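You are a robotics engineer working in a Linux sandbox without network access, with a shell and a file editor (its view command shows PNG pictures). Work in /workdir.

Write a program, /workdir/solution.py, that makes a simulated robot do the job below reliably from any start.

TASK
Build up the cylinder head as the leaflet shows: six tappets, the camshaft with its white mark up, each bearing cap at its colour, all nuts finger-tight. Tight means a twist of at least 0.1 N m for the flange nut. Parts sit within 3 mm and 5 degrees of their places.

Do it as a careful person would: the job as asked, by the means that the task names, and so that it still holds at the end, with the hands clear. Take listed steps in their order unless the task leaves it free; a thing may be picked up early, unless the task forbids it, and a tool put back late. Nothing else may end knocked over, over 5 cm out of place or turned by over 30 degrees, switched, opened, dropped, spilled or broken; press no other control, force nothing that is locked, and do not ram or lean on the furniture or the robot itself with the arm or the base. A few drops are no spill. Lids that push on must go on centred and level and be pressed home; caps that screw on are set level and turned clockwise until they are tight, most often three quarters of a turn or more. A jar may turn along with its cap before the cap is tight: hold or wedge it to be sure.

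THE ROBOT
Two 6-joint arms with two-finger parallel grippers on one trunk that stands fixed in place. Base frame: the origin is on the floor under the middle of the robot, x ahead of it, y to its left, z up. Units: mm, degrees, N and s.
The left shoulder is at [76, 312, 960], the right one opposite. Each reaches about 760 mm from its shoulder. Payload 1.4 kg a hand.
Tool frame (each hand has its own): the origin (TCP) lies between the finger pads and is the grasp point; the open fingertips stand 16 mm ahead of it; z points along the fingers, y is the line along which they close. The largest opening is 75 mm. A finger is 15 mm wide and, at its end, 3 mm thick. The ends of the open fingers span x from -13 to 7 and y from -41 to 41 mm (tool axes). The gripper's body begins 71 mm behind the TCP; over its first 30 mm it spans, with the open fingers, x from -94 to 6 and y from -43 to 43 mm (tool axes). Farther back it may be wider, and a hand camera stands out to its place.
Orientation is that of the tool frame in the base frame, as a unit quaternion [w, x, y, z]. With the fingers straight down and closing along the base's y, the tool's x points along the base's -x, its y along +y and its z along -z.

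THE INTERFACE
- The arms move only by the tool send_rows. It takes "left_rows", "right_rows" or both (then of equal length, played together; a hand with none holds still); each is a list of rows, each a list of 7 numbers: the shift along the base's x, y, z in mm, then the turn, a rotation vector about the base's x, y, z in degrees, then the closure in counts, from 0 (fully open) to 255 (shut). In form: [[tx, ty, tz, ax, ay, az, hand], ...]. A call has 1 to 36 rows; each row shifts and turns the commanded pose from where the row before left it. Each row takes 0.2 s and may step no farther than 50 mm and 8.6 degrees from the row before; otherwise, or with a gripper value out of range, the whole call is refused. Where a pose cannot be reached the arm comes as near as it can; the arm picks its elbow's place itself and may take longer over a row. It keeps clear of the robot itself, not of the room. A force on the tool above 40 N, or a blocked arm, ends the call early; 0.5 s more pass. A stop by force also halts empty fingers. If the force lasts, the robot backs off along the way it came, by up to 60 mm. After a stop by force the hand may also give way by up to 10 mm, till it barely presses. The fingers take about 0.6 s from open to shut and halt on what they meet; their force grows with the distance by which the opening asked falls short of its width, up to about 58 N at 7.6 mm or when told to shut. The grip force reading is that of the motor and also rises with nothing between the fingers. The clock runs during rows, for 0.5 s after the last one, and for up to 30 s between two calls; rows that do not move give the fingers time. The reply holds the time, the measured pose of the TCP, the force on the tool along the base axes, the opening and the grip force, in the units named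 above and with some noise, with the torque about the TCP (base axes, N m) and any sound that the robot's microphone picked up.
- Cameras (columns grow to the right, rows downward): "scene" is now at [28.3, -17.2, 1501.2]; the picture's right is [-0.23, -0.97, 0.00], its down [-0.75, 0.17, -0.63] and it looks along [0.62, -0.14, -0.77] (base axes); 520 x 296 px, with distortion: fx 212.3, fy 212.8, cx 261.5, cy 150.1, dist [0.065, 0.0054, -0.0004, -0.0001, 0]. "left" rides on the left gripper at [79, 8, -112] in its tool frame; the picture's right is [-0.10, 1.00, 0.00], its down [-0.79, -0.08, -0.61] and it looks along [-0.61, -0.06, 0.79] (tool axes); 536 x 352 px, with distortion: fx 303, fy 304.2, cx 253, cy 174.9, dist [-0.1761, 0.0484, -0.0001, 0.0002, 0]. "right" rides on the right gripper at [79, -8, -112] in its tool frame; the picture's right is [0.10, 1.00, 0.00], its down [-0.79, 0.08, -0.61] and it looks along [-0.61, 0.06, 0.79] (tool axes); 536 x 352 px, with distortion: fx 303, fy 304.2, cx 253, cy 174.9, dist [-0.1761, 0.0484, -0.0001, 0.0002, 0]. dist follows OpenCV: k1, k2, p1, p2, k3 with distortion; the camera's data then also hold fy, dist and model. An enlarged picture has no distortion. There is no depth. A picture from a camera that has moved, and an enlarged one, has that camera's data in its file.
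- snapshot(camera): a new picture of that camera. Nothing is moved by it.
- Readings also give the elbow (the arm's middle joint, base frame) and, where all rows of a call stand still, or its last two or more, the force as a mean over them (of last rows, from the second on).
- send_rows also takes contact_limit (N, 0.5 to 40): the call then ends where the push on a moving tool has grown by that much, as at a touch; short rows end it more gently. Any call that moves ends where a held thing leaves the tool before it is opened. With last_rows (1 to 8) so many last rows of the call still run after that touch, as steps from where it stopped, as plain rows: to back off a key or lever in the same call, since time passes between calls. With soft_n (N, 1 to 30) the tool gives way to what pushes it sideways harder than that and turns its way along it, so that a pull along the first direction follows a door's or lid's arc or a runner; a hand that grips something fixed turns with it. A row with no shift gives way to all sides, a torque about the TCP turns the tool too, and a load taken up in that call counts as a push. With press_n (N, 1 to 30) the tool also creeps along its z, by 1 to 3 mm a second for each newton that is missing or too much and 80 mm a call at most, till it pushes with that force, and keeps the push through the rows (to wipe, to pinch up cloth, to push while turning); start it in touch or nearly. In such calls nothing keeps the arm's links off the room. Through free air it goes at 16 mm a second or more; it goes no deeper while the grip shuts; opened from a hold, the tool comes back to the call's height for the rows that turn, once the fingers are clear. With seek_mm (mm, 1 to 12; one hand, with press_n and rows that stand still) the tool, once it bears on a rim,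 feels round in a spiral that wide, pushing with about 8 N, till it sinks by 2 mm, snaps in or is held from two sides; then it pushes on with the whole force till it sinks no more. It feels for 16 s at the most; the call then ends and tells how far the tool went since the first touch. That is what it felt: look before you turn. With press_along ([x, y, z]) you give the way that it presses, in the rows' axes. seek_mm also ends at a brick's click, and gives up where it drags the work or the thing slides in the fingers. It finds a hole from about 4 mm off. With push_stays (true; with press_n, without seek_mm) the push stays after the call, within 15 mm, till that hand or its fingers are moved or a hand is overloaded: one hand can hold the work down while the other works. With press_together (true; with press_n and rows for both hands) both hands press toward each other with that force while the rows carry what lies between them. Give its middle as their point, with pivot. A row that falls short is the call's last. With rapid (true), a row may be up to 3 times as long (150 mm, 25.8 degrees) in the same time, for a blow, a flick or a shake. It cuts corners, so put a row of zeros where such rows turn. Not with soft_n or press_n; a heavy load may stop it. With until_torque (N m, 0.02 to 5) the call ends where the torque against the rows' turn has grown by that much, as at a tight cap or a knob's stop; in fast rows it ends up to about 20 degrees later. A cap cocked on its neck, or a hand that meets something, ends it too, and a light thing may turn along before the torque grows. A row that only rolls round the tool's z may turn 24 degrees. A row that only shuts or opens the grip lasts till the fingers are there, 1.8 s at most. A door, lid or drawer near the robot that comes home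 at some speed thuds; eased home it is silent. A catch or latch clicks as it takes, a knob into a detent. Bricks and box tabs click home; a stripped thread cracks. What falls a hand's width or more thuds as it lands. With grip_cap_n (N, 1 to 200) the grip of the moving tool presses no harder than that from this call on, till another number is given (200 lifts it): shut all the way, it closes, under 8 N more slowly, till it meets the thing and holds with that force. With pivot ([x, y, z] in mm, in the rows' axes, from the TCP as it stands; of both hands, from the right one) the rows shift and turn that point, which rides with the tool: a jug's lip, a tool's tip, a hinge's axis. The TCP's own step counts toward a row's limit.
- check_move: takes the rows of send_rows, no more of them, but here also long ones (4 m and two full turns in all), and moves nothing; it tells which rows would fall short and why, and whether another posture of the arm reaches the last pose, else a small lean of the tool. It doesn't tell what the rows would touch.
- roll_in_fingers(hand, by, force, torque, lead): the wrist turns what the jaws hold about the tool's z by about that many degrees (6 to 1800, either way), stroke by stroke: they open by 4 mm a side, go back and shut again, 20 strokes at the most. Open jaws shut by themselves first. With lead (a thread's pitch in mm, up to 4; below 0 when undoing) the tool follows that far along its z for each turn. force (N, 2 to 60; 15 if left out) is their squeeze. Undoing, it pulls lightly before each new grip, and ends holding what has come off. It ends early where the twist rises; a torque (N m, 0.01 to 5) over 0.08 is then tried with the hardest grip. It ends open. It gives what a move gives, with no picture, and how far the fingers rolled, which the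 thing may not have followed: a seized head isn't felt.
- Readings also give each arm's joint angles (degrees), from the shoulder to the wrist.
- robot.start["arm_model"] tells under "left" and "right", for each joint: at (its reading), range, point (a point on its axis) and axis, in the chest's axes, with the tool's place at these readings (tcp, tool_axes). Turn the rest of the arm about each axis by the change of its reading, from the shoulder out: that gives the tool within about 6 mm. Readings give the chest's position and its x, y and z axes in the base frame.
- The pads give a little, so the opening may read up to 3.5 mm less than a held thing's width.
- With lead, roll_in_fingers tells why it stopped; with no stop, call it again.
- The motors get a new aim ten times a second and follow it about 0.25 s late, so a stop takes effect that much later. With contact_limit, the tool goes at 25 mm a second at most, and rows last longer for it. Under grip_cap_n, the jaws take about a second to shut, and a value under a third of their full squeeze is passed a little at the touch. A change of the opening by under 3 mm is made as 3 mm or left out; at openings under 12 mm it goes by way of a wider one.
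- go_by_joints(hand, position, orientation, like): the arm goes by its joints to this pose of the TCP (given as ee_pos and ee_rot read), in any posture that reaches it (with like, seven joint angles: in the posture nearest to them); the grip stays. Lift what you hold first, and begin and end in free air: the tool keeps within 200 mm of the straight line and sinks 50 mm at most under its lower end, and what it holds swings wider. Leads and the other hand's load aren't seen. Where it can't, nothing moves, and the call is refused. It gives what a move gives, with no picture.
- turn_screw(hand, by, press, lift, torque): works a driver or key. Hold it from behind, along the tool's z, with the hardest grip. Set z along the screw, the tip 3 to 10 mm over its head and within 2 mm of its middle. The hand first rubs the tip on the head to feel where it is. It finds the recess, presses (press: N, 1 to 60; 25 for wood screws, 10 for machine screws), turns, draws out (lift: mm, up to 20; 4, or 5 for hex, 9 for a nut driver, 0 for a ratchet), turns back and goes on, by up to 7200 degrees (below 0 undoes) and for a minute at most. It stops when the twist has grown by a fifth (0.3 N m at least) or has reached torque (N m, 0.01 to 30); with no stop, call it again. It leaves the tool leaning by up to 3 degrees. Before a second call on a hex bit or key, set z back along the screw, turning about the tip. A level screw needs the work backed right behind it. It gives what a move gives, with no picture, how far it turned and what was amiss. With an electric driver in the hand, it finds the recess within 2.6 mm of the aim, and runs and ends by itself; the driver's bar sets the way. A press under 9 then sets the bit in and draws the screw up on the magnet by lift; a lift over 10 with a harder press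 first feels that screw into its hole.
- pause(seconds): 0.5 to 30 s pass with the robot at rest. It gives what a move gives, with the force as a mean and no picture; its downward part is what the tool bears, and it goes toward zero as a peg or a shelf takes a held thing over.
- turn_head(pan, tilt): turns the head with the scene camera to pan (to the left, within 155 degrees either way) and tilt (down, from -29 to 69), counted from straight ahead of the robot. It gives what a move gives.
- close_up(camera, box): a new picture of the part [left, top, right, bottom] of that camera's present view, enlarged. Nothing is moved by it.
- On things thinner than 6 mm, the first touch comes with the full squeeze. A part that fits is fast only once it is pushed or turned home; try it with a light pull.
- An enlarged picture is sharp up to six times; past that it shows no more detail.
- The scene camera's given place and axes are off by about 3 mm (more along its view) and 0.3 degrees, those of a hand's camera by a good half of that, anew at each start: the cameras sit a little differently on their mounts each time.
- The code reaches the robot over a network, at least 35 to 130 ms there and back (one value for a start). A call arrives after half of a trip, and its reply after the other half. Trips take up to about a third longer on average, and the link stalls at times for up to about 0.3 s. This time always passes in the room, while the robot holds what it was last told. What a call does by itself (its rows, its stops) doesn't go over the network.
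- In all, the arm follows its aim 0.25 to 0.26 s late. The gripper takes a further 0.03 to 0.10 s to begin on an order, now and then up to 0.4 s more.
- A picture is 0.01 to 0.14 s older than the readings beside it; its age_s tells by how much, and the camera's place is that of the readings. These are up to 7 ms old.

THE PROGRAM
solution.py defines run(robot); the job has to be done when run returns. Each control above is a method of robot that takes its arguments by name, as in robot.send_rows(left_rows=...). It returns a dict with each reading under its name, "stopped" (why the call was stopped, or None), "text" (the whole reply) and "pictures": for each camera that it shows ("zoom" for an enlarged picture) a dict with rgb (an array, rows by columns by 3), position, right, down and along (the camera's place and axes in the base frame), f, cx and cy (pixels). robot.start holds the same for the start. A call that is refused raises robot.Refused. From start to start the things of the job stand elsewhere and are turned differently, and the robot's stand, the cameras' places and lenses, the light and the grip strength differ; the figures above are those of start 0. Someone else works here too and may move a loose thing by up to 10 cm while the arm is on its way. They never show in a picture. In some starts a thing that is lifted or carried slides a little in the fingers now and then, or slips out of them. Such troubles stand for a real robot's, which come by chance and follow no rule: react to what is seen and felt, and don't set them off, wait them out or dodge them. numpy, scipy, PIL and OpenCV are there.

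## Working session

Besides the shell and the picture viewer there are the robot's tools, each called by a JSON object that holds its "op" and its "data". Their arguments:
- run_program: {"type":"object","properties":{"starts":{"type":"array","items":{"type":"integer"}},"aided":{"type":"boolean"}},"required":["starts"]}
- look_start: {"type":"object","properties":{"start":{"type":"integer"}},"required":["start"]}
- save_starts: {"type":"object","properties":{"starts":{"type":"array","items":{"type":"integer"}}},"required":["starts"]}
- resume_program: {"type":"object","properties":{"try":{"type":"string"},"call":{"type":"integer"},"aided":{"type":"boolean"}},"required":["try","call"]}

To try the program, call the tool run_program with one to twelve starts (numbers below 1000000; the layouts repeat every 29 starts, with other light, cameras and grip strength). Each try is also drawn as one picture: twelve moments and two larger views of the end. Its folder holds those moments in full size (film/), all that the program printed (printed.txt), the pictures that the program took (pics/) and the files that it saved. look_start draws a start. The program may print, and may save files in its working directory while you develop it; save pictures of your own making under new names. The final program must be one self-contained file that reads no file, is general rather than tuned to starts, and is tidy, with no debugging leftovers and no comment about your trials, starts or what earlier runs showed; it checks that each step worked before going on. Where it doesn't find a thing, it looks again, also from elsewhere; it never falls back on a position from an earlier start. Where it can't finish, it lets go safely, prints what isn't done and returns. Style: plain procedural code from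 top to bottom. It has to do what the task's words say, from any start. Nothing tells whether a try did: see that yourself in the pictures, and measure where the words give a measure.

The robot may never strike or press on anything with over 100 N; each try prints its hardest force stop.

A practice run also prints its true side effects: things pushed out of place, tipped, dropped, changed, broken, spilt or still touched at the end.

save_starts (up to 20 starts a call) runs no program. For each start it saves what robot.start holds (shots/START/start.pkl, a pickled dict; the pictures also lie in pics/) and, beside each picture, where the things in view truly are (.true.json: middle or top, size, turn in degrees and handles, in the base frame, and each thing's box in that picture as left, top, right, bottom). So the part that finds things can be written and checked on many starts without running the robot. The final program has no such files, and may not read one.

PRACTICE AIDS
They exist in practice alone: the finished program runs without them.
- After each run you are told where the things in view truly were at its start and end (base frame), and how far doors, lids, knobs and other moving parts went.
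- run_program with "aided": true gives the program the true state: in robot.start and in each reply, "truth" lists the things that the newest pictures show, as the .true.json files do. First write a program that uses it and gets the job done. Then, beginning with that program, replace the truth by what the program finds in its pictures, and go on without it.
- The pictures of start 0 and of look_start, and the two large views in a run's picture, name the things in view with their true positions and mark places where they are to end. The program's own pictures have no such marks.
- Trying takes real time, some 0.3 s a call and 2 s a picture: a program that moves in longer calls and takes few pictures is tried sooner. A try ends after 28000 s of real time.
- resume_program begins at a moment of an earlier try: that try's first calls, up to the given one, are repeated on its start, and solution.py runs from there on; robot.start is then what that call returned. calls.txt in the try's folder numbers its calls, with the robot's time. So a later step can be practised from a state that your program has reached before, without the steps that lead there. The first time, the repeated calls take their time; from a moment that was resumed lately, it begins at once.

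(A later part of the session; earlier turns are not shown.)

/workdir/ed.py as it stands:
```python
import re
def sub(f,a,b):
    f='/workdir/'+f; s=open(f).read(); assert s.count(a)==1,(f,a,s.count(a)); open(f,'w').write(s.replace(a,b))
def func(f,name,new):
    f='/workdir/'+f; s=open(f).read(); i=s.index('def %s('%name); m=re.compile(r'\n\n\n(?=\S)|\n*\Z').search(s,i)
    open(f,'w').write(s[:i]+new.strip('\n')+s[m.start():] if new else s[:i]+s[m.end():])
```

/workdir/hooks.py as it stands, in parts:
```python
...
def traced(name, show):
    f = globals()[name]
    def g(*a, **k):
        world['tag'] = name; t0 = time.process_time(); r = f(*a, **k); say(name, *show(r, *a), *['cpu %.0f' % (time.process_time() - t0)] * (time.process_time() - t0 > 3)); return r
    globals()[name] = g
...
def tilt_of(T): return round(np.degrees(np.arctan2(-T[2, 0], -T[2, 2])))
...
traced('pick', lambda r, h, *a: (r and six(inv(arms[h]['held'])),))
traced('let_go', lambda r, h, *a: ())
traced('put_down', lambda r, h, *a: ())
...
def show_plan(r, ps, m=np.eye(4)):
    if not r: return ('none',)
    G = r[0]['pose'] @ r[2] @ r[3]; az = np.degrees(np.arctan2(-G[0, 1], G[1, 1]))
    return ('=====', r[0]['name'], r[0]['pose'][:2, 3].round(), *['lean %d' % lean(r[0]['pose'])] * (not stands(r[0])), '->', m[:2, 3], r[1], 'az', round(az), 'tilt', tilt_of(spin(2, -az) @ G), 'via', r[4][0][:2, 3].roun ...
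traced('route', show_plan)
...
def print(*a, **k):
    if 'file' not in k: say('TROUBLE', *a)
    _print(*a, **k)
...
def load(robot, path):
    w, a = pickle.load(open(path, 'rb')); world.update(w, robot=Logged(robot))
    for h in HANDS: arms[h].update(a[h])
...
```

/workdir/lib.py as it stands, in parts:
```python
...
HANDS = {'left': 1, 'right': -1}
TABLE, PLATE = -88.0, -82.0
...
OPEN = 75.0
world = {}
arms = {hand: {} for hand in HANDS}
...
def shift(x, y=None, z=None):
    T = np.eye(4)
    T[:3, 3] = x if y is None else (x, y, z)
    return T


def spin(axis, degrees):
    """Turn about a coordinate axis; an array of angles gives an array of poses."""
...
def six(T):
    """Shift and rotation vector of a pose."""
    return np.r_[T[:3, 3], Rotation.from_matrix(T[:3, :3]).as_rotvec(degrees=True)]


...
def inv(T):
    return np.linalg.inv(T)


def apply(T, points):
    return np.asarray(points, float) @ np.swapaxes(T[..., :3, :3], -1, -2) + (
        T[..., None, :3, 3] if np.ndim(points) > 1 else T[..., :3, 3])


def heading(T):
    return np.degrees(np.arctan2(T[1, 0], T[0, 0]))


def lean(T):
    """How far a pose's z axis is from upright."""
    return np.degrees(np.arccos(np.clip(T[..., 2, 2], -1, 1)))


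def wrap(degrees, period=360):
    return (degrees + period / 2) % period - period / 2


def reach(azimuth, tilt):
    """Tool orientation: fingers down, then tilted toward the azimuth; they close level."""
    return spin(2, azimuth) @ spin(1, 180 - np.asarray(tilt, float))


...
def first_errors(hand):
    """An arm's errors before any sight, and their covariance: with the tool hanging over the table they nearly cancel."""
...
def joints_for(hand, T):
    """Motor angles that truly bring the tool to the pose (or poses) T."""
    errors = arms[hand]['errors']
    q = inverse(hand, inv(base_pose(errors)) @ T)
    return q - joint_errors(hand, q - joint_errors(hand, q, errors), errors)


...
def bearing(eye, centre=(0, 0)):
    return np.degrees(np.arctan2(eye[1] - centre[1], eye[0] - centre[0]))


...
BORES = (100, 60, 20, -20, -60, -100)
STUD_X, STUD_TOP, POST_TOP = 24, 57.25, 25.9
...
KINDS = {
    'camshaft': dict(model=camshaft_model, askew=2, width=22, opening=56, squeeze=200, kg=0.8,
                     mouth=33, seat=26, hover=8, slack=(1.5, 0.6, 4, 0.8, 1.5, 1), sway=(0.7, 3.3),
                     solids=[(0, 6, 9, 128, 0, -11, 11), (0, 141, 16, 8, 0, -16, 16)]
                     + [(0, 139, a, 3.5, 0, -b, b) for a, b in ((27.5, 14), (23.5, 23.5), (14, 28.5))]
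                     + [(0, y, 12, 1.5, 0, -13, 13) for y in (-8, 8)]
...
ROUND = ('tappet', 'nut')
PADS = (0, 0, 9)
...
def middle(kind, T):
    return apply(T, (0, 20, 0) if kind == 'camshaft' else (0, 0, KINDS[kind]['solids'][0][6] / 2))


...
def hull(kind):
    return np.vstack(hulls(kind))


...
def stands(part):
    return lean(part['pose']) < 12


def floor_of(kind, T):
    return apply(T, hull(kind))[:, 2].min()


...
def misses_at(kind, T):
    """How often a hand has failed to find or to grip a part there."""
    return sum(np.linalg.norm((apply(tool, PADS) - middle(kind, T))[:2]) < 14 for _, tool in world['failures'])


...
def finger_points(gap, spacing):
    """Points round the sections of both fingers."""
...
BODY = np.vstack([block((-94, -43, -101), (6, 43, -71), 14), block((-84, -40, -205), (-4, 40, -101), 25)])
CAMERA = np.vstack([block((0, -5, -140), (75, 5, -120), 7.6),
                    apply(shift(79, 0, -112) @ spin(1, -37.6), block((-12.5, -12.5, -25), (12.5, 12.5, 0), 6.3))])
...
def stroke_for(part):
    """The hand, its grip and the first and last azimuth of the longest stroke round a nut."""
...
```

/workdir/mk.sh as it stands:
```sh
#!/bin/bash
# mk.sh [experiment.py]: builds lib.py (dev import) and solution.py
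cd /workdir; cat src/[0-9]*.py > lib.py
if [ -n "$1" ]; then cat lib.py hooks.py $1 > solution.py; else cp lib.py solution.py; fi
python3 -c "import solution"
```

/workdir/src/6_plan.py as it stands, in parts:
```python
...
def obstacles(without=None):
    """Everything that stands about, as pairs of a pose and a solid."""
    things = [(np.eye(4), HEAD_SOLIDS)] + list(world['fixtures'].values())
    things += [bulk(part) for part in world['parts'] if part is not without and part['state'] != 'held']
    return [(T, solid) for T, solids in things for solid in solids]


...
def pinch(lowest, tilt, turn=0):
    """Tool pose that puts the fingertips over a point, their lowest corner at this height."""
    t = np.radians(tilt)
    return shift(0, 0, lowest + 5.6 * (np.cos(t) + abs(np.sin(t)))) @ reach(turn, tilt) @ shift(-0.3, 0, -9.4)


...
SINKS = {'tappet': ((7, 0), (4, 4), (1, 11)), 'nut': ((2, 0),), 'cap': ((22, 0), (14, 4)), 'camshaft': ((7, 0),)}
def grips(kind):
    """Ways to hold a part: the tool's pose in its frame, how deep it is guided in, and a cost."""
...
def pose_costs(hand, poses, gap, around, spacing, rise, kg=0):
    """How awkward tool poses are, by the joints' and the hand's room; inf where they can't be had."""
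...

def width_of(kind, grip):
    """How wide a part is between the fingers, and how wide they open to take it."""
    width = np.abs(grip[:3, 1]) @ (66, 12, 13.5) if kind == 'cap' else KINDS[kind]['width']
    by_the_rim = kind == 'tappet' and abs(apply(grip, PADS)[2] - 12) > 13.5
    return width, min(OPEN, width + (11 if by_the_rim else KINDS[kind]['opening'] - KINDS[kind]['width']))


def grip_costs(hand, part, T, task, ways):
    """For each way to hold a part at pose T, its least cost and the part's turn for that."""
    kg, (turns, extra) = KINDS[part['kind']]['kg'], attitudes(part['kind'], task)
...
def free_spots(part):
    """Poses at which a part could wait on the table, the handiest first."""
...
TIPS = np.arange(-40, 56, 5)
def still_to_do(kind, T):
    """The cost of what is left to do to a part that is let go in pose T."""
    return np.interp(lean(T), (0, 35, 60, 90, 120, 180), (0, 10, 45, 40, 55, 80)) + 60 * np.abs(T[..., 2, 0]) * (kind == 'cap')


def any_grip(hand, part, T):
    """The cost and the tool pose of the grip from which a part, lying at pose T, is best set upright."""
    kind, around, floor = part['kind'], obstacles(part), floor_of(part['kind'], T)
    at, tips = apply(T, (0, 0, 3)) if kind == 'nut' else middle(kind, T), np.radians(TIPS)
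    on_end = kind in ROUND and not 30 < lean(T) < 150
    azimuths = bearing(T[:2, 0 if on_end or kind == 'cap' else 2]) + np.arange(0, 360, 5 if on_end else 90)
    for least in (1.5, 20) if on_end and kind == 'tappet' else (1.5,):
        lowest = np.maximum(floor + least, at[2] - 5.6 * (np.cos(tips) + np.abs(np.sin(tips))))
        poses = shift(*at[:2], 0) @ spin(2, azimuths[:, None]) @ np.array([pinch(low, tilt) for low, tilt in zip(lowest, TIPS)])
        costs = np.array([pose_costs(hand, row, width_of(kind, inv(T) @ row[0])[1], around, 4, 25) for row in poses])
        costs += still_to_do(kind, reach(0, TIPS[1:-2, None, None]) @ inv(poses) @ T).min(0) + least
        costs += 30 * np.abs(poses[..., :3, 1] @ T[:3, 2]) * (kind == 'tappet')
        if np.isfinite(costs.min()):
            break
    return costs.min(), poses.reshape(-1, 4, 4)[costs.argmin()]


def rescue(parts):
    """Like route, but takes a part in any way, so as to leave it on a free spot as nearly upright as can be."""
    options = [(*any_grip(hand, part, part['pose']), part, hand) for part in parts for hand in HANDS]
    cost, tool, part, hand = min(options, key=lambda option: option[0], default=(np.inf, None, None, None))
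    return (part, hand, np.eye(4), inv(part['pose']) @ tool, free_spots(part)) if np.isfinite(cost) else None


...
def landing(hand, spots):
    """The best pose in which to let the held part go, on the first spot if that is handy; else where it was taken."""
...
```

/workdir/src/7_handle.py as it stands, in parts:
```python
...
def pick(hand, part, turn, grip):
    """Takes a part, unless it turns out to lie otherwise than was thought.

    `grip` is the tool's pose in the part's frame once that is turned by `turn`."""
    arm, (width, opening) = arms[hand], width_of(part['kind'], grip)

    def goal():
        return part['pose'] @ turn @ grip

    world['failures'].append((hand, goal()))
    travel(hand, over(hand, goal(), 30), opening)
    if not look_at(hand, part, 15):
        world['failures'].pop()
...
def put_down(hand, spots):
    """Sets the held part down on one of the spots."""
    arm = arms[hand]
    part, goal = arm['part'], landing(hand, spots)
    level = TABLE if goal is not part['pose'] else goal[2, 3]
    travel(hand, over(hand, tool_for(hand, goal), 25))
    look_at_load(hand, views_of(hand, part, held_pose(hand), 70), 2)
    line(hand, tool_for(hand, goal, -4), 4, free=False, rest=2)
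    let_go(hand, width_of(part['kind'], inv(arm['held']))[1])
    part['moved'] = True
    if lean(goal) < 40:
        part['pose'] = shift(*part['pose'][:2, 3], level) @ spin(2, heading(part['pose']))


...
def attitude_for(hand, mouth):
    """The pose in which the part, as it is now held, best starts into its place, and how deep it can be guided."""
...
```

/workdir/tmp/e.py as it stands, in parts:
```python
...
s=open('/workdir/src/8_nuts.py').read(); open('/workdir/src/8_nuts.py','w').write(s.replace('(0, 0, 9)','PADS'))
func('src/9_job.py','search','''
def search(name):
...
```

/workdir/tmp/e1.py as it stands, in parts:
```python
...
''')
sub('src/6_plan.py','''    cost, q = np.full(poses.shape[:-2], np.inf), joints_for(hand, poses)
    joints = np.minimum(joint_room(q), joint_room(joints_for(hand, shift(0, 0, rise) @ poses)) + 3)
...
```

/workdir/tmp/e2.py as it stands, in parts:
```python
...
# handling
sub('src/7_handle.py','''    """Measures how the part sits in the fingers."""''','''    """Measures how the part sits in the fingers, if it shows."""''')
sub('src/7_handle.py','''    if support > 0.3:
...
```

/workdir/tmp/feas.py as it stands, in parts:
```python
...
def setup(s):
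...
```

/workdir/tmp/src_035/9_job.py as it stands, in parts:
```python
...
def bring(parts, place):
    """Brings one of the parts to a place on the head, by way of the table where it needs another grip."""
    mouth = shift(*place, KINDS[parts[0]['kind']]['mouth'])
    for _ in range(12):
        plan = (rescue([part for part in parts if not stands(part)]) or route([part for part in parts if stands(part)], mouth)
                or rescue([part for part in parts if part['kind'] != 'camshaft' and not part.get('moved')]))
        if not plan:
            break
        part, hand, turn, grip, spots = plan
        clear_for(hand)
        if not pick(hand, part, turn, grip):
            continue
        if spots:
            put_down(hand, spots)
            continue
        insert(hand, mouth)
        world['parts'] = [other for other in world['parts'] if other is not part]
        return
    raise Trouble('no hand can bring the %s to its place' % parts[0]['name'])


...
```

```bash
cd /workdir; sed -n 1,400p runs/033_start58/say.txt | grep -v "sight\|nudge" | sed -n 8,40p | cut -c1-170; ls runs/033_start58
```

```text
[39] look_at True 0.54 [-24.19 346.76 -75.94] lean 1
[41] look_at True 0.58 [-24.83 344.71 -76.2 ] lean 1
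[41] settle 0.74 [-31.08 347.07 -60.1 ]
[42] set_fingers 24.6
[44] look_at_load 0.67 [17.99  0.01 22.63]
[44] pick [ -5.81  -0.02  28.32   0.01 129.93   0.02]
[44] attitude_for az -50 sink 1
[48] look_at_load 0.63 [17.84 -0.08 23.05]
[49] look_at_work 0.52 [ 1.42 94.66 39.31 -2.75  3.54  0.01]
[51] look_at_load 0.68 [17.91 -0.02 23.18]
[52] look_at_work 0.48 [  3.   100.58  10.3   -2.68   2.19  -0.02]
[55] settle 0.8 [ 0.64 99.86  2.96 -3.22  3.58 -0.  ]
[56] look_at_load 0.69 [18.03 -0.03 22.98]
[56] look_at_work 0.36 [  0.48 100.02   2.99  -3.14   3.62   0.  ]
[57] land [  0.23 100.1    1.59  -3.12   3.7    0.  ] [-0.06  1.49 -0.24 -0.5  -0.26  0.07]
[58] look_at_load 0.68 [18.06 -0.06 22.93]
[58] look_at_work 0.34 [  0.17 100.13   1.6   -3.13   3.71   0.  ]
[59] work_in [  0.02 100.6   -3.91  -2.77   3.29   0.  ] [ 0.03  1.94  0.39  1.61  0.39 -0.49]
[60] look_at_load 0.51 [18.24  0.02 22.69]
[60] look_at_work 0.32 [ -0.11 100.87  -3.89  -2.67   3.27   0.  ]
[62] let_go
[67] newly_at [  0.09 100.43  -6.58  -2.56   3.43   0.  ]
[67] route none
[67] route none RESCUE
[67] TROUBLE At the tappet: no hand can bring the tappet to its place
[74] recognise {'camshaft': [[-197, -305]], 'cap': [[-83, -375], [-64, -267], [130, -253]], 'tappet': [[79, 223], [20, 245], [-118, 430], [-96, 227], [-34, 245]], 'nut': 
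[75] lie_of tappet 75 [-2. 96.  0.] 0.44 89
[75] find_fallen tappet 4 [(0.063, [-2.0, 96.0, 10.0]), (0.057, [-2.0, 96.0, 10.0]), (0.017, [-6.0, 96.0, 10.0]), (0.015, [-6.0, 96.0, 10.0])] [array([-19.,  83.,  12.])]
[76] newly_at [  0.   100.44  -6.22  -2.44   3.02  -0.01]
[76] route none
[76] route none RESCUE
[76] TROUBLE At the tappet: no hand can bring the tappet to its place
[83] recognise {'camshaft': [[-197, -305]], 'cap': [[-83, -375], [-64, -267], [130, -253]], 'tappet': [[79, 223], [-118, 430], [20, 245], [-96, 227], [-34, 245]], 'nut': 
calls.txt
film
film.png
log.txt
my
pics
printed.txt
say.txt
solution.py
states
```

```bash
cd /workdir; cat > tmp/e4.py <<'EOF'
from ed import *
func('src/6_plan.py','width_of','''
def width_of(kind, grip):
    """How wide a part is between the fingers, and how wide they open to take it."""
    width, pads = KINDS[kind]['width'], apply(grip, PADS)
    if kind == 'cap':
        width = np.abs(grip[:3, 1]) @ ((66, 12, 13.5) if abs(pads[0]) < 15 else (66, 18, 18))
    by_the_rim = kind == 'tappet' and abs(pads[2] - 12) > 13.5
    return width, min(OPEN, width + (11 if by_the_rim else KINDS[kind]['opening'] - KINDS[kind]['width']))
''')
func('src/6_plan.py','route','''
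def cheapest(plans):
    """A plan is a cost, a part, a hand, the part's turn in the grip, the grip, and spots on
    the table where the part is to be put down for another grip, if there is need of that."""
    return min(plans, key=lambda plan: plan[0], default=(np.inf,))


def route(parts, mouth):
    """The easiest plan to bring one of the standing parts to the pose `mouth`."""
    ways = grips(parts[0]['kind'])
    fitting = {hand: 2 * grip_costs(hand, parts[0], mouth, 'fit', ways)[0] for hand in HANDS}
    taking = [(part, hand, *grip_costs(hand, part, part['pose'], 'take', ways)) for part in parts for hand in HANDS]
    taking = [(part, hand, costs + 6 * misses_at(part['kind'], part['pose']), turns) for part, hand, costs, turns in taking]
    plans = [((costs + fitting[hand])[k], part, hand, turns[k], ways[k][0], [])
             for part, hand, costs, turns in taking for k in [(costs + fitting[hand]).argmin()]]
    least, spots = min(costs.min() for costs in fitting.values()), free_spots(parts[0])
    for spot in spots if cheapest(plans)[0] > least + 12 else ():
        there = {hand: grip_costs(hand, parts[0], spot, 'put', ways)[0] for hand in HANDS}
        onward = 4 + min((there[hand] + fitting[hand]).min() for hand in HANDS)
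        plans += [((costs + there[hand])[k] + onward + 8 * part.get('moves', 0), part, hand, turns[k], ways[k][0], [spot] + spots)
                  for part, hand, costs, turns in taking for k in [(costs + there[hand]).argmin()]]
    if spots and cheapest(plans)[0] > least + 30:
        cost, part, *rest = rescue(parts)
        plans.append((cost + least + 22 + 8 * part.get('moves', 0), part, *rest))
    return cheapest(plans)
''')
func('src/6_plan.py','any_grip','''
def holds_on(kind, T):
    """Where a part at pose T may be pinched: the point, the hand's azimuth, and by how much the part turns as the fingers shut."""
    at = apply(T, (0, 0, 3)) if kind == 'nut' else middle(kind, T)
    if kind in ROUND:
        on_end = not 30 < lean(T) < 150
        return [(at, bearing(T[:2, 0 if on_end else 2]) + turn, 0) for turn in range(0, 360, 5 if on_end else 90)]
    holds = [(at, heading(T) + turn, 0) for turn in range(0, 360, 90)]
    if lean(T) < 12:
        holds += [(at, heading(T) + turn + askew, askew) for turn in (90, 270) for askew in (-15, 15)]
        holds += [(apply(T, (x, 0, 9)), heading(T) + turn + askew, askew)
                  for x, turn in ((-STUD_X, 0), (STUD_X, 180)) for askew in range(-36, 37, 12)]
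    return holds


def any_grip(hand, part, T):
    """The grip from which a part, lying at pose T, is best set upright: its cost, the part's turn in it, and the grip."""
    kind, around, floor = part['kind'], obstacles(part), floor_of(part['kind'], T)
    tips, options = np.radians(TIPS), []
    camera_clear = np.minimum(TABLE + 2.8 * (TIPS - 52), apply(T, hull(kind))[:, 2].max() - 6)
    for least in (1.5, 20) if kind == 'tappet' and not 30 < lean(T) < 150 else (1.5,):
        for at, azimuth, askew in holds_on(kind, T):
            lowest = np.maximum(np.maximum(floor + least, camera_clear), at[2] - 5.6 * (np.cos(tips) + np.abs(np.sin(tips))))
            poses = shift(*at[:2], 0) @ spin(2, azimuth) @ np.array([pinch(low, tilt) for low, tilt in zip(lowest, TIPS)])
            turned = shift(at) @ spin(2, askew) @ shift(-at) @ T
            ways = inv(turned) @ poses
            costs = pose_costs(hand, poses, width_of(kind, ways[0])[1], around, 4, 25) + least + abs(askew) / 4
            costs += still_to_do(kind, reach(0, TIPS[1:-2, None]) @ inv(ways)).min(0) + 30 * np.abs(ways[:, 2, 1]) * (kind == 'tappet')
            options.append((costs.min(), inv(T) @ turned, ways[costs.argmin()]))
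        if np.isfinite(cheapest(options)[0]):
            break
    return cheapest(options)
''')
func('src/6_plan.py','rescue','''
def rescue(parts):
    """The easiest plan to take one of the parts in any way, and leave it on a free spot as nearly upright as can be."""
    return cheapest([(cost, part, hand, turn, grip, free_spots(part)) for part in parts for hand in HANDS
                     for cost, turn, grip in [any_grip(hand, part, part['pose'])]])
''')
sub('src/7_handle.py',"part['moved'] = True","part['moves'] = part.get('moves', 0) + 1")
sub('src/9_job.py','''        plan = (rescue([part for part in parts if not stands(part)]) or route([part for part in parts if stands(part)], mouth)
                or rescue([part for part in parts if part['kind'] != 'camshaft' and not part.get('moved')]))
        if not plan:
            break
''','''        upright = [part for part in parts if stands(part)]
        cost, *plan = rescue([part for part in parts if not stands(part) and part['kind'] != 'camshaft'])
        if upright and cost == np.inf:
            cost, *plan = route(upright, mouth)
        if cost == np.inf:
            break
''')
sub('hooks.py','''    if not r: return ('none',)
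''','''    if r[0] == np.inf: return ('none',)
    c, *r = r
''')
sub('hooks.py',"r[4][0][:2, 3].round() if r[4] else None)","r[4][0][:2, 3].round() if r[4] else None, 'cost %.0f' % c)")
sub('hooks.py',"traced('let_go'","traced('align', lambda r, *a: (r,))\ntraced('let_go'")
EOF
./py tmp/e4.py; ./mk.sh exp_0.py
cat > tmp/r.py <<'EOF'
from tmp.feas import *
only=os.environ.get('K'); seeds=range(*map(int,os.environ.get('E','0,1').split(',')))
for s in map(int,sys.argv[1:]):
  for seed in seeds:
    setup(s); t0=time.time(); out=''
    rng=np.random.default_rng(seed+100*s)
    for h,a in arms.items():
        b=world['base']; world['base']=np.eye(4); m,c=first_errors(h); world['base']=b
        a['errors']=rng.multivariate_normal(m,c) if seed else m
        if seed in (1,2):
            a['errors']=m+c[3]/c[3,3]*(6 if seed==1 else -6)
    for kind,places in (('tappet',[(0,y) for y in BORES]),('camshaft',[(0,0)]),('cap',[(0,80),(0,0),(0,-80)]),('nut',[(x,y) for y in (0,80,-80) for x in (24,-24)])):
      out+=' '+kind[:3]+':'
      for pl in places:
        m=shift(*pl,KINDS[kind]['mouth']); o=' '
        ps=[p for p in world['parts'] if p['kind']==kind and p['state']=='loose']
        if only and kind not in only:
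            if ps: ps[0].update(state='fitted',pose=shift(*pl,KINDS[kind]['seat']),place=pl)
            continue
        for k in range(4):
          if not ps: o+='none'; break
          hid=[p for p in ps if p['pose'][0,3]>95 and abs(p['pose'][1,3])<100 or (kind=='tappet' and p.get('moves'))]; ps=hid or ps
          cost,*r=route(ps,m)
          if cost==np.inf: o+='FAIL%s'%[(*p['pose'][:2,3].round().tolist(),round(heading(p['pose']))) for p in ps]; p=ps[0]; p.update(pose=free_spots(p)[0],moves=1) if kind!='camshaft' else 0; continue
          p,h,turn,g,spots=r
          q=joints_for(h,p['pose']@turn@g)[2]
          o+='%s%d'%(h[0],tilt_of(g))+('[q%d]'%q if q<45 else '')+('R%d'%width_of(kind,g)[0] if spots and len(spots)==len(free_spots(p)) else '')
          if not spots:
            arms[h].update(part=p,held=inv(g)); T,sink=attitude_for(h,m); arms[h]['part']=None
            c=grip_costs(h,p,m,'fit',[(g,sink,0)])[0][0]
            o+='@%d'%heading(T)+('s%d'%sink if sink!=SINKS[kind][0][0] else '')+('(%d q%d)'%(c,joints_for(h,T@g)[2]) if c>10 else '')
            p.update(state='fitted',pose=shift(*pl,KINDS[kind]['seat']),place=pl); break
          arms[h].update(part=p,held=inv(g)); p['state']='held'; T=landing(h,spots); arms[h]['part']=None
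          p.update(pose=T if lean(T)>40 else shift(*T[:2,3],TABLE)@spin(2,heading(T)),moves=p.get('moves',0)+1,state='loose'); o+='>'
        if kind=='nut' and p['state']=='fitted':
            try: r=stroke_for(p); o+='/%d'%(r[2]-r[3])
            except Trouble as e: o+='/FAIL'
        out+=o
    print(s,HEADS[s],'e',seed,out,'%.0fs'%(time.time()-t0),flush=True)
EOF
(K=cap E=0,3 ./py tmp/r.py 6 15 0 > tmp/o1.txt &  K=cap E=0,3 ./py tmp/r.py 21 22 5 > tmp/o2.txt; wait); cat tmp/o1.txt tmp/o2.txt
```

```text
6 (575, 0) e 0  tap: cam: cap: r30>l38@0 r45@0 r55[q39]>r38@0 nut: 5s
6 (575, 0) e 1  tap: cam: cap: r20>l30@0 r38@0 r50>r30@0 nut: 5s
6 (575, 0) e 2  tap: cam: cap: r30>l38@0 r50@0 r55[q38]R18>r38@0 nut: 5s
15 (575, -50) e 0  tap: cam: cap: r30>l38@0 r38@0 r55[q36]>r30@0 nut: 6s
15 (575, -50) e 1  tap: cam: cap: r20>l38@0 r38@0 r55>r30@0 nut: 4s
15 (575, -50) e 2  tap: cam: cap: r30>l45@0 r45@0 FAIL[(183.0, -253.0, -41)]r38@0 nut: 5s
0 (625, -50) e 0  tap: cam: cap: r30>l50@0 r55[q40]>r45@0 none nut: 4s
0 (625, -50) e 1  tap: cam: cap: r30>l45@0 r55>r45@0 none nut: 5s
0 (625, -50) e 2  tap: cam: cap: r38>l55@0 r55[q39]R17>r50@0 none nut: 5s
21 (525, 100) e 0  tap: cam: cap: r38>l20@0 r10>l30@0 r55[q38]>l38@0 nut: 8s
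21 (525, 100) e 1  tap: cam: cap: r30>l20@0 r10>l30@0 r55>l30@0 nut: 8s
21 (525, 100) e 2  tap: cam: cap: r20>l30@0 r45>l30@0 r55[q38]R18>l38@0 nut: 9s
22 (525, 0) e 0  tap: cam: cap: r20>l30@0 r38@0 r50R65>r30@0 nut: 4s
22 (525, 0) e 1  tap: cam: cap: r45>l30@0 r30@0 r45R65>r30@0 nut: 5s
22 (525, 0) e 2  tap: cam: cap: r20>l30@0 r38@0 r55[q41]R65>r30@0 nut: 4s
5 (575, 0) e 0  tap: cam: cap: r45>l38@0 r45@0 r50>r38@0 nut: 5s
5 (575, 0) e 1  tap: cam: cap: r45>l30@0 r38@0 r38@0 nut: 3s
5 (575, 0) e 2  tap: cam: cap: r50>l38@0 r50@0 r55>r38@0 nut: 4s
```

```bash
cd /workdir; grep -h find_head runs/033_start58/say.txt runs/03*_start29/say.txt runs/0[23]*_start0/say.txt 2>/dev/null | head; sed -i 's/for x, turn in ((-STUD_X, 0), (STUD_X, 180))/for x, turn in ((-28, 0), (28, 180))/' src/6_plan.py; ./mk.sh exp_0.py; sed -i 's/(6 if seed==1 else -6)/(6 if seed==1 else -float(os.environ.get("O",6)))/' tmp/r.py;  (O=6 K=cap E=2,3 ./py tmp/r.py 15 6 > tmp/o1.txt &  O=4 K=cap E=2,3 ./py tmp/r.py 15 > tmp/o2.txt; wait); cat tmp/o1.txt tmp/o2.txt; python3 -c "
import json
for t in json.load(open('shots/0/pics/000_scene.true.json'))['things']: print(t['name'],t['centre'],t['yaw'])"
```

```text
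[6] find_head [629.64 -44.73 829.83   0.22  -0.17   0.32]
[6] find_head [631.98 -48.28 828.51   0.46  -0.22  -0.05]
15 (575, -50) e 2  tap: cam: cap: r30>l45@0 r45@0 FAIL[(183.0, -253.0, -41)]r38@0 nut: 5s
6 (575, 0) e 2  tap: cam: cap: r30>l38@0 r50@0 r55[q41]R18>r38@0 nut: 4s
15 (575, -50) e 2  tap: cam: cap: r30>l45@0 r38@0 FAIL[(183.0, -253.0, -41)]r38@0 nut: 6s
bucket tappet [530.0, 177.0, 752.0] 26.0
bucket tappet [591.0, 195.0, 752.0] -96.0
bucket tappet [507.0, 381.0, 752.0] -110.0
bucket tappet [704.0, 173.0, 752.0] 15.0
bucket tappet [646.0, 196.0, 752.0] 131.0
bucket tappet [603.0, 290.0, 752.0] -96.0
camshaft [429.0, -342.0, 775.0] -94.0
red-marked bearing cap [542.0, -425.0, 749.0] 129.0
yellow-marked bearing cap [755.0, -303.0, 749.0] -129.0
flange nut [492.0, 103.0, 745.0] -146.0
flange nut [402.0, 340.0, 745.0] 18.0
flange nut [461.0, 249.0, 745.0] 62.0
flange nut [398.0, 93.0, 745.0] 1.0
flange nut [435.0, 205.0, 745.0] 135.0
flange nut [486.0, 298.0, 745.0] 30.0
camshaft cradle [428.0, -356.0, 757.0] -94.0
```

```bash
cd /workdir; cat > tmp/far2.py <<'EOF'
from tmp.feas import *
def signed(points,around):
    room=np.full(len(points),30.); who=None
    for T,(x,y,a,b,r,bo,top) in around:
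        l=points-apply(T,(x,y,top)); f=np.abs(l[...,:2]@T[:2,:2])-(a,b)
        d=np.linalg.norm(np.maximum(f,0),axis=-1)+np.minimum(f.max(-1),0)-r
        m=np.where((d>0)&(l[...,2]>0),np.hypot(d,l[...,2]),np.maximum(d,l[...,2])).min(1)
        if m[0]<room[0]: who=apply(T,(x,y,top)).round().tolist()
        room=np.minimum(room,m)
    return '%.0f %s'%(room[0],who if room[0]<5 else '')
setup(15)
for h,a in arms.items():
    b=world['base']; world['base']=np.eye(4); m,c=first_errors(h); world['base']=b
    a['errors']=m+c[3]/c[3,3]*-4
print(a['errors'][:18])
print([(p['name'],p['pose'][:2,3].round().tolist()) for p in world['parts'] if p['kind'] in ('cap','camshaft')],{k:six(v[0]).round()[[0,1,5]] for k,v in world['fixtures'].items()})
P=[p for p in world['parts'] if p['pose'][0,3]>180 and p['kind']=='cap'][0]
world['parts']=[P]; around=obstacles(P); h='right'
for at,az,askew in holds_on('cap',P['pose']):
    if abs(wrap(az))>70: continue
    for tilt,low in ((50,1.5),(55,8.4)):
        T=(shift(*at[:2],0)@spin(2,az)@pinch(TABLE+low,tilt))[None]; q=joints_for(h,T)
        print(at.round(),round(wrap(az)),askew,tilt,q.round(),'fingers %s body %s cam %s'%tuple(signed(apply(T,p),around) for p in (finger_points(46,4),BODY,apply(spin(2,-5.8),CAMERA))),'table',[float((apply(T,p)[...,2].min()-TABLE).round()) for p in (BODY,CAMERA)])
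EOF
./py tmp/far2.py
```

```text
[  0.    -0.48  -0.57  -3.99  -0.     0.     0.     0.08   0.14   0.3    0.5    0.5  -16.05   0.14   1.55  -0.    -0.4   -0.02]
[('camshaft', [-184.0, -257.0]), ('cap', [183.0, -253.0]), ('cap', [33.0, -309.0]), ('cap', [-70.0, -252.0])] {'robot': array([-575.,   50.,    0.]), 'leaflet': array([110.,   2.,  10.]), 'cradle': array([-184., -257.,   -9.])}
[ 183. -253.  -79.] -41 0 50 [[nan nan nan nan nan nan]] fingers -10 [221.0, 22.0, -22.0] body 1 [221.0, 22.0, -22.0] cam 2 [58.0, -148.0, -75.0] table [57.0, 15.0]
[ 183. -253.  -79.] -41 0 55 [[nan nan nan nan nan nan]] fingers -8 [221.0, 22.0, -22.0] body 5 [221.0, 22.0, -22.0] cam -5 [58.0, -148.0, -75.0] table [58.0, 8.0]
[ 183. -253.  -79.] 49 0 50 [[nan nan nan nan nan nan]] fingers 26  body 30  cam 30  table [57.0, 15.0]
[ 183. -253.  -79.] 49 0 55 [[nan nan nan nan nan nan]] fingers 26  body 30  cam 30  table [58.0, 8.0]
[ 183. -253.  -79.] 34 -15 50 [[nan nan nan nan nan nan]] fingers 22  body 30  cam 30  table [57.0, 15.0]
[ 183. -253.  -79.] 34 -15 55 [[nan nan nan nan nan nan]] fingers 24  body 30  cam 30  table [58.0, 8.0]
[ 183. -253.  -79.] 64 15 50 [[nan nan nan nan nan nan]] fingers 29  body 30  cam 30  table [57.0, 15.0]
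[ 183. -253.  -79.] 64 15 55 [[nan nan nan nan nan nan]] fingers 29  body 30  cam 30  table [58.0, 8.0]
[ 162. -235.  -79.] -65 -24 50 [[nan nan nan nan nan nan]] fingers -16 [221.0, 22.0, -22.0] body -8 [221.0, 22.0, -22.0] cam 11  table [57.0, 15.0]
[ 162. -235.  -79.] -65 -24 55 [[nan nan nan nan nan nan]] fingers -14 [221.0, 22.0, -22.0] body -7 [221.0, 22.0, -22.0] cam 3 [0.0, 0.0, -82.0] table [58.0, 8.0]
[ 162. -235.  -79.] -53 -12 50 [[nan nan nan nan nan nan]] fingers -14 [215.0, 21.0, -44.0] body 4 [221.0, 22.0, -22.0] cam -12 [0.0, 0.0, 0.0] table [57.0, 15.0]
[ 162. -235.  -79.] -53 -12 55 [[nan nan nan nan nan nan]] fingers -11 [215.0, 21.0, -44.0] body 6  cam -12 [0.0, 0.0, 0.0] table [58.0, 8.0]
[ 162. -235.  -79.] -41 0 50 [[nan nan nan nan nan nan]] fingers -9 [215.0, 21.0, -44.0] body 17  cam -7 [0.0, 0.0, 0.0] table [57.0, 15.0]
[ 162. -235.  -79.] -41 0 55 [[nan nan nan nan nan nan]] fingers -8 [215.0, 21.0, -44.0] body 19  cam -8 [0.0, 0.0, 0.0] table [58.0, 8.0]
[ 162. -235.  -79.] -29 12 50 [[nan nan nan nan nan nan]] fingers -5 [215.0, 21.0, -44.0] body 26  cam 8  table [57.0, 15.0]
[ 162. -235.  -79.] -29 12 55 [[nan nan nan nan nan nan]] fingers -4 [215.0, 21.0, -44.0] body 27  cam 1 [0.0, 0.0, -82.0] table [58.0, 8.0]
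[ 162. -235.  -79.] -17 24 50 [[nan nan nan nan nan nan]] fingers -5 [208.0, 20.0, -66.0] body 30  cam 25  table [57.0, 15.0]
[ 162. -235.  -79.] -17 24 55 [[  5.  80.  39.  11. 108.  13.]] fingers -2 [208.0, 20.0, -66.0] body 30  cam 23  table [58.0, 8.0]
[ 162. -235.  -79.] -5 36 50 [[ 2. 84. 29. 20. 96.  5.]] fingers -2 [208.0, 20.0, -66.0] body 30  cam 30  table [57.0, 15.0]
[ 162. -235.  -79.] -5 36 55 [[ 3. 77. 46.  6. 96.  4.]] fingers -2 [208.0, 20.0, -66.0] body 30  cam 30  table [58.0, 8.0]
```

```bash
cd /workdir; python3 -c "
import cv2
im=cv2.imread('shots/15/pics/000_scene.png'); cv2.imwrite('tmp/a.png',cv2.resize(im[20:200,150:420],None,fx=3.5,fy=3.5,interpolation=cv2.INTER_CUBIC))"
```

```text
(no output)
```

View /workdir/tmp/a.png

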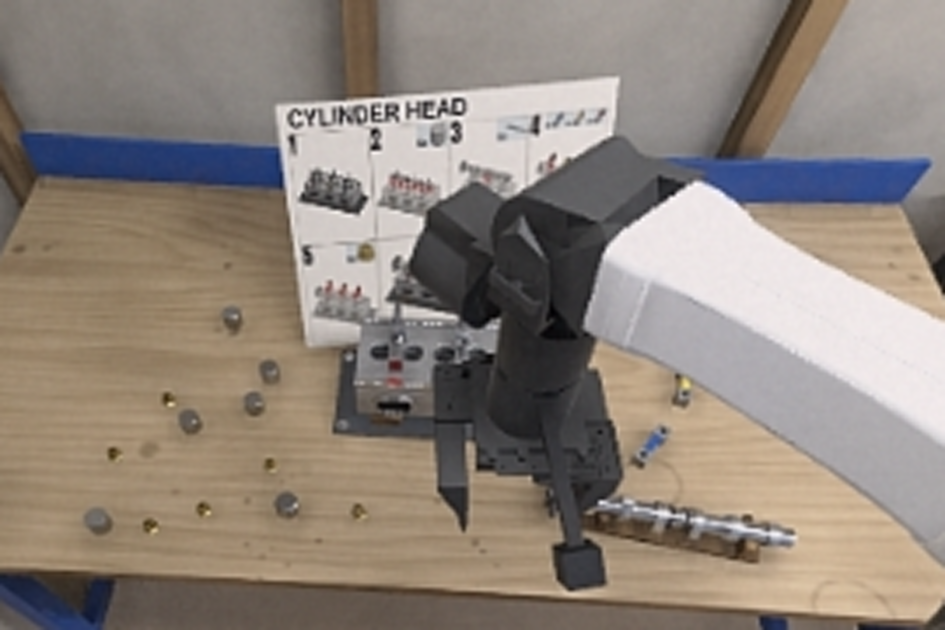

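```bash
cd /workdir; cat > tmp/e5.py <<'EOF'
from ed import *
func('src/6_plan.py','width_of','''
def width_of(kind, grip):
    """How wide a part is between the fingers, and how wide they open to take it."""
    width, pads = KINDS[kind]['width'], apply(grip, PADS)
    play = KINDS[kind]['opening'] - width
    if kind == 'cap':
        width, play = (np.abs(grip[:3, 1]) @ (66, 12, 13.5), play) if abs(pads[0]) < 15 else (18, 16)
    if kind == 'tappet' and abs(pads[2] - 12) > 13.5:
        play = 11
    return width, min(OPEN, width + play)
''')
EOF
./py tmp/e5.py; ./mk.sh exp_0.py; (O=6 K=cap E=2,3 ./py tmp/r.py 15 6 0 > tmp/o1.txt &  O=4 K=cap E=2,3 ./py tmp/r.py 15 > tmp/o2.txt; wait); cat tmp/o1.txt tmp/o2.txt; (E=2,3 ./py tmp/r.py 0 2 4 6 8 11 13 > tmp/o1.txt &  E=2,3 ./py tmp/r.py 1 3 15 19 20 21 > tmp/o2.txt; wait); cat tmp/o1.txt tmp/o2.txt
```

```text
15 (575, -50) e 2  tap: cam: cap: r30>l45@0 r45@0 r55[q38]R18>r38@0 nut: 4s
6 (575, 0) e 2  tap: cam: cap: r30>l38@0 r50@0 r55[q41]R18>r38@0 nut: 4s
0 (625, -50) e 2  tap: cam: cap: r38>l55@0 r55[q42]R18>r50@0 none nut: 4s
15 (575, -50) e 2  tap: cam: cap: r30>l45@0 r38@0 r55R18>r38@0 nut: 4s
0 (625, -50) e 2  tap: l55@-50s4(14 q60) l50@-40s4(18 q55) l30>r50@40s4(17 q59) l45>r45@40s4(18 q49) l50>r45@50s4(17 q57) l55>r55@50s4(13 q67) cam: r30@0(13 q64) cap: r38>l55@0 r55[q42]R18>r50@0 none nut: r50@20(12 q45)/60 r45@20/60 l25R13>r30R13>l50@-19(29 q3
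2 (475, 0) e 2  tap: l-10@90 l10@-90(12 q53) l38@-90 l30>r38@90 l20>r10@90(12 q53) l45>r-10@-90 cam: l30@0 cap: r30>l30@0 r30@0 r38@0 nut: r30@29/120 l30@-40/120 l30@-30/55 l20@-30/60 r38@29/120 l38@-40/120 54s
4 (525, 50) e 2  tap: l-20@90 l20@-69s4(12 q55) l38@-90(10 q59) r45@70(13 q65) l38@-50s4(11 q64) l50>r45@90 cam: l30@0 cap: r30>l30@0 r38>l38@0 r38@0 nut: l38@-30/120 l30@-30/120 l30@-19/45 l20@-19/60 r38@29/120 l38@-40/120 29s
6 (575, 0) e 2  tap: l50@-69(11 q58) l38@-50s4(16 q62) l50@-69(14 q57) r50@70(14 q57) l50@-50s4(13 q53) l50>r50@70(11 q58) cam: l30@0 cap: r30>l38@0 r50@0 r55[q41]R18>r38@0 nut: r50@29/60 l38@-30/60 l45@-19/50 l38@-19/50 r45@20/60 r38@20/120 23s
8 (475, -50) e 2  tap: FAIL[(105.0, 61.0, 170)]l45@-90 l45>r30@100(12 q53) l38@-90 r45@90 l45>r10@90(10 q57) l30>r0@-90 cam: r20@0 cap: r38@0 r30@0 r30@0 nut: r30@29/120 r20@29/120 l30@-30/50 l20@-30/60 r20@20/120 r20@20/120 42s
11 (475, -150) e 2  tap: l45@-90 r0@-90 l45>r10@90 r38@90 l50>r0@90 l55>r0@-90 cam: r20@0 cap: r30@0 r20@0 r30@0 nut: r20@20/120 r20@20/120 r30@29/55 r20@29/60 r38@10/120 l20>r20@10/120 34s
13 (475, -50) e 2  tap: l55@-90 l30>r30@100(12 q53) l38@-90 r38@90 l20>r10@90(10 q57) l45>r0@-90 cam: r20@0 cap: r38@0 r30@0 r30@0 nut: r30@29/120 r20@29/120 l30@-30/50 l20@-30/60 r30@20/120 r38@20/120 36s
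1 (525, -100) e 2  tap: l45@-90 l45@-50s4(15 q75) l45@-69(15 q52) l38>r38@90 l50>r10@90(17 q50) l55>r0@-90 cam: r20@0 cap: r38@0 r30@0 r30@0 nut: r30@20/120 r30@20/120 r38@29/50 r30@29/55 l30>r30@10/120 l30>r20@10/120 37s
3 (525, 0) e 2  tap: l-20@90 l38@-50s4(15 q82) l38@-90(11 q51) l20>r38@90(11 q51) l45@-50s4(11 q66) FAIL[(255.0, 241.0, -112)]r-20@-90 cam: l30@0 cap: r30>l30@0 r38@0 r38@0 nut: l38@-30/60 l30@-30/120 l30@-19/50 l30@-30/60 r38@20/120 l-10>r30@29/120 33s
15 (575, -50) e 2  tap: l50@-69(12 q54) r45@50s4(12 q55) l50@-69(18 q47) l38>r45@70(14 q55) l30>r38@50s4(16 q69) l50>r50@70(11 q58) cam: r20@0 cap: r30>l45@0 r45@0 r55[q38]R18>r38@0 nut: r45@20/60 r45@29/120 l45@-30/50 l38@-30/45 r45@20/60 l20>r30@20/120 29s
19 (525, -50) e 2  tap: l45@-90 l38@-50s4(15 q74) l45@-69(13 q65) l20>r38@90(10 q59) l45@-50s4(13 q51) l50>r-20@-90 cam: r20@0 cap: r10>l38@0 r50>r38@0 r45R66>r30@0 nut: r38@29/120 r30@29/120 l38@-30/50 l30@-30/60 r30@20/120 r38@20/120 37s
20 (425, -100) e 2  tap: r45>l45@-90 r0@-80(10 q71) l38@-90 l30>r38@90 l38>r0@90 l30>r0@-90 cam: r20@0 cap: r30@0 r20@0 r10@0 nut: r20@29/120 r20@29/120 r20@29/60 l20@-40/60 r20@20/120 l-20>r20@20/120 55s
21 (525, 100) e 2  tap: FAIL[(102.0, 76.0, 0)]l0@90 l10@-90(17 q50) l38@-90 l38@-50s4(15 q85) l38@-50s4(11 q73) l50>r45@90 cam: l30@0 cap: r20>l30@0 r45>l30@0 r55[q41]R18>l38@0 nut: l30@-19/120 l30@-19/120 l30@-10/50 l20@-10/60 l38@-30/60 l30@-30/120 28s
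```

```bash
cd /workdir; cat > tmp/far3.py <<'EOF'
from tmp.feas import *
for s in range(29):
    out=[]
    setup(s)
    ps=[p for p in world['parts'] if p['kind'] in('tappet','nut') and (p['pose'][0,3]+HEADS[s][0]>660 or p['pose'][0,3]>80 and abs(p['pose'][1,3])<150)]
    for p in ps:
        row=[]
        for off in (-6,-4,-2,0,3,6):
            for h,a in arms.items():
                b=world['base']; world['base']=np.eye(4); m,c=first_errors(h); world['base']=b
                a['errors']=m+c[3]/c[3,3]*off
            ways=grips(p['kind'])
            c=min(grip_costs(h,p,p['pose'],'take',ways)[0].min() for h in HANDS)
            row.append('%.0f'%c if c<25 else '%.0f/%.0f'%(c,rescue([p])[0]))
        if '/' in ''.join(row): print(s,HEADS[s],p['kind'],p['pose'][:2,3].round(),row,six(world['fixtures']['leaflet'][0])[[0,1,5]].round(),flush=True)
EOF
./py tmp/far3.py
```

```text
3 (525, 0) tappet [255. 241.] ['inf/inf', 'inf/inf', 'inf/inf', '36/inf', '12', '6'] [ 192. -104.    6.]
8 (475, -50) tappet [105.  61.] ['inf/inf', '32/inf', '18', '13', '11', '11'] [156.  50.   1.]
16 (475, -50) tappet [110.  55.] ['inf/inf', 'inf/39', '30/29', '12', '6', '4'] [204. -74.  -2.]
21 (525, 100) tappet [102.  76.] ['inf/inf', 'inf/inf', 'inf/64', 'inf/37', '150/31', '14'] [180.  59.  -6.]
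28 (475, -150) tappet [110.  55.] ['inf/32', '63/23', '14', '8', '5', '4'] [188.  65.  -3.]
```

```bash
cd /workdir; ./mk.sh exp_0.py
```

```text
(no output)
```

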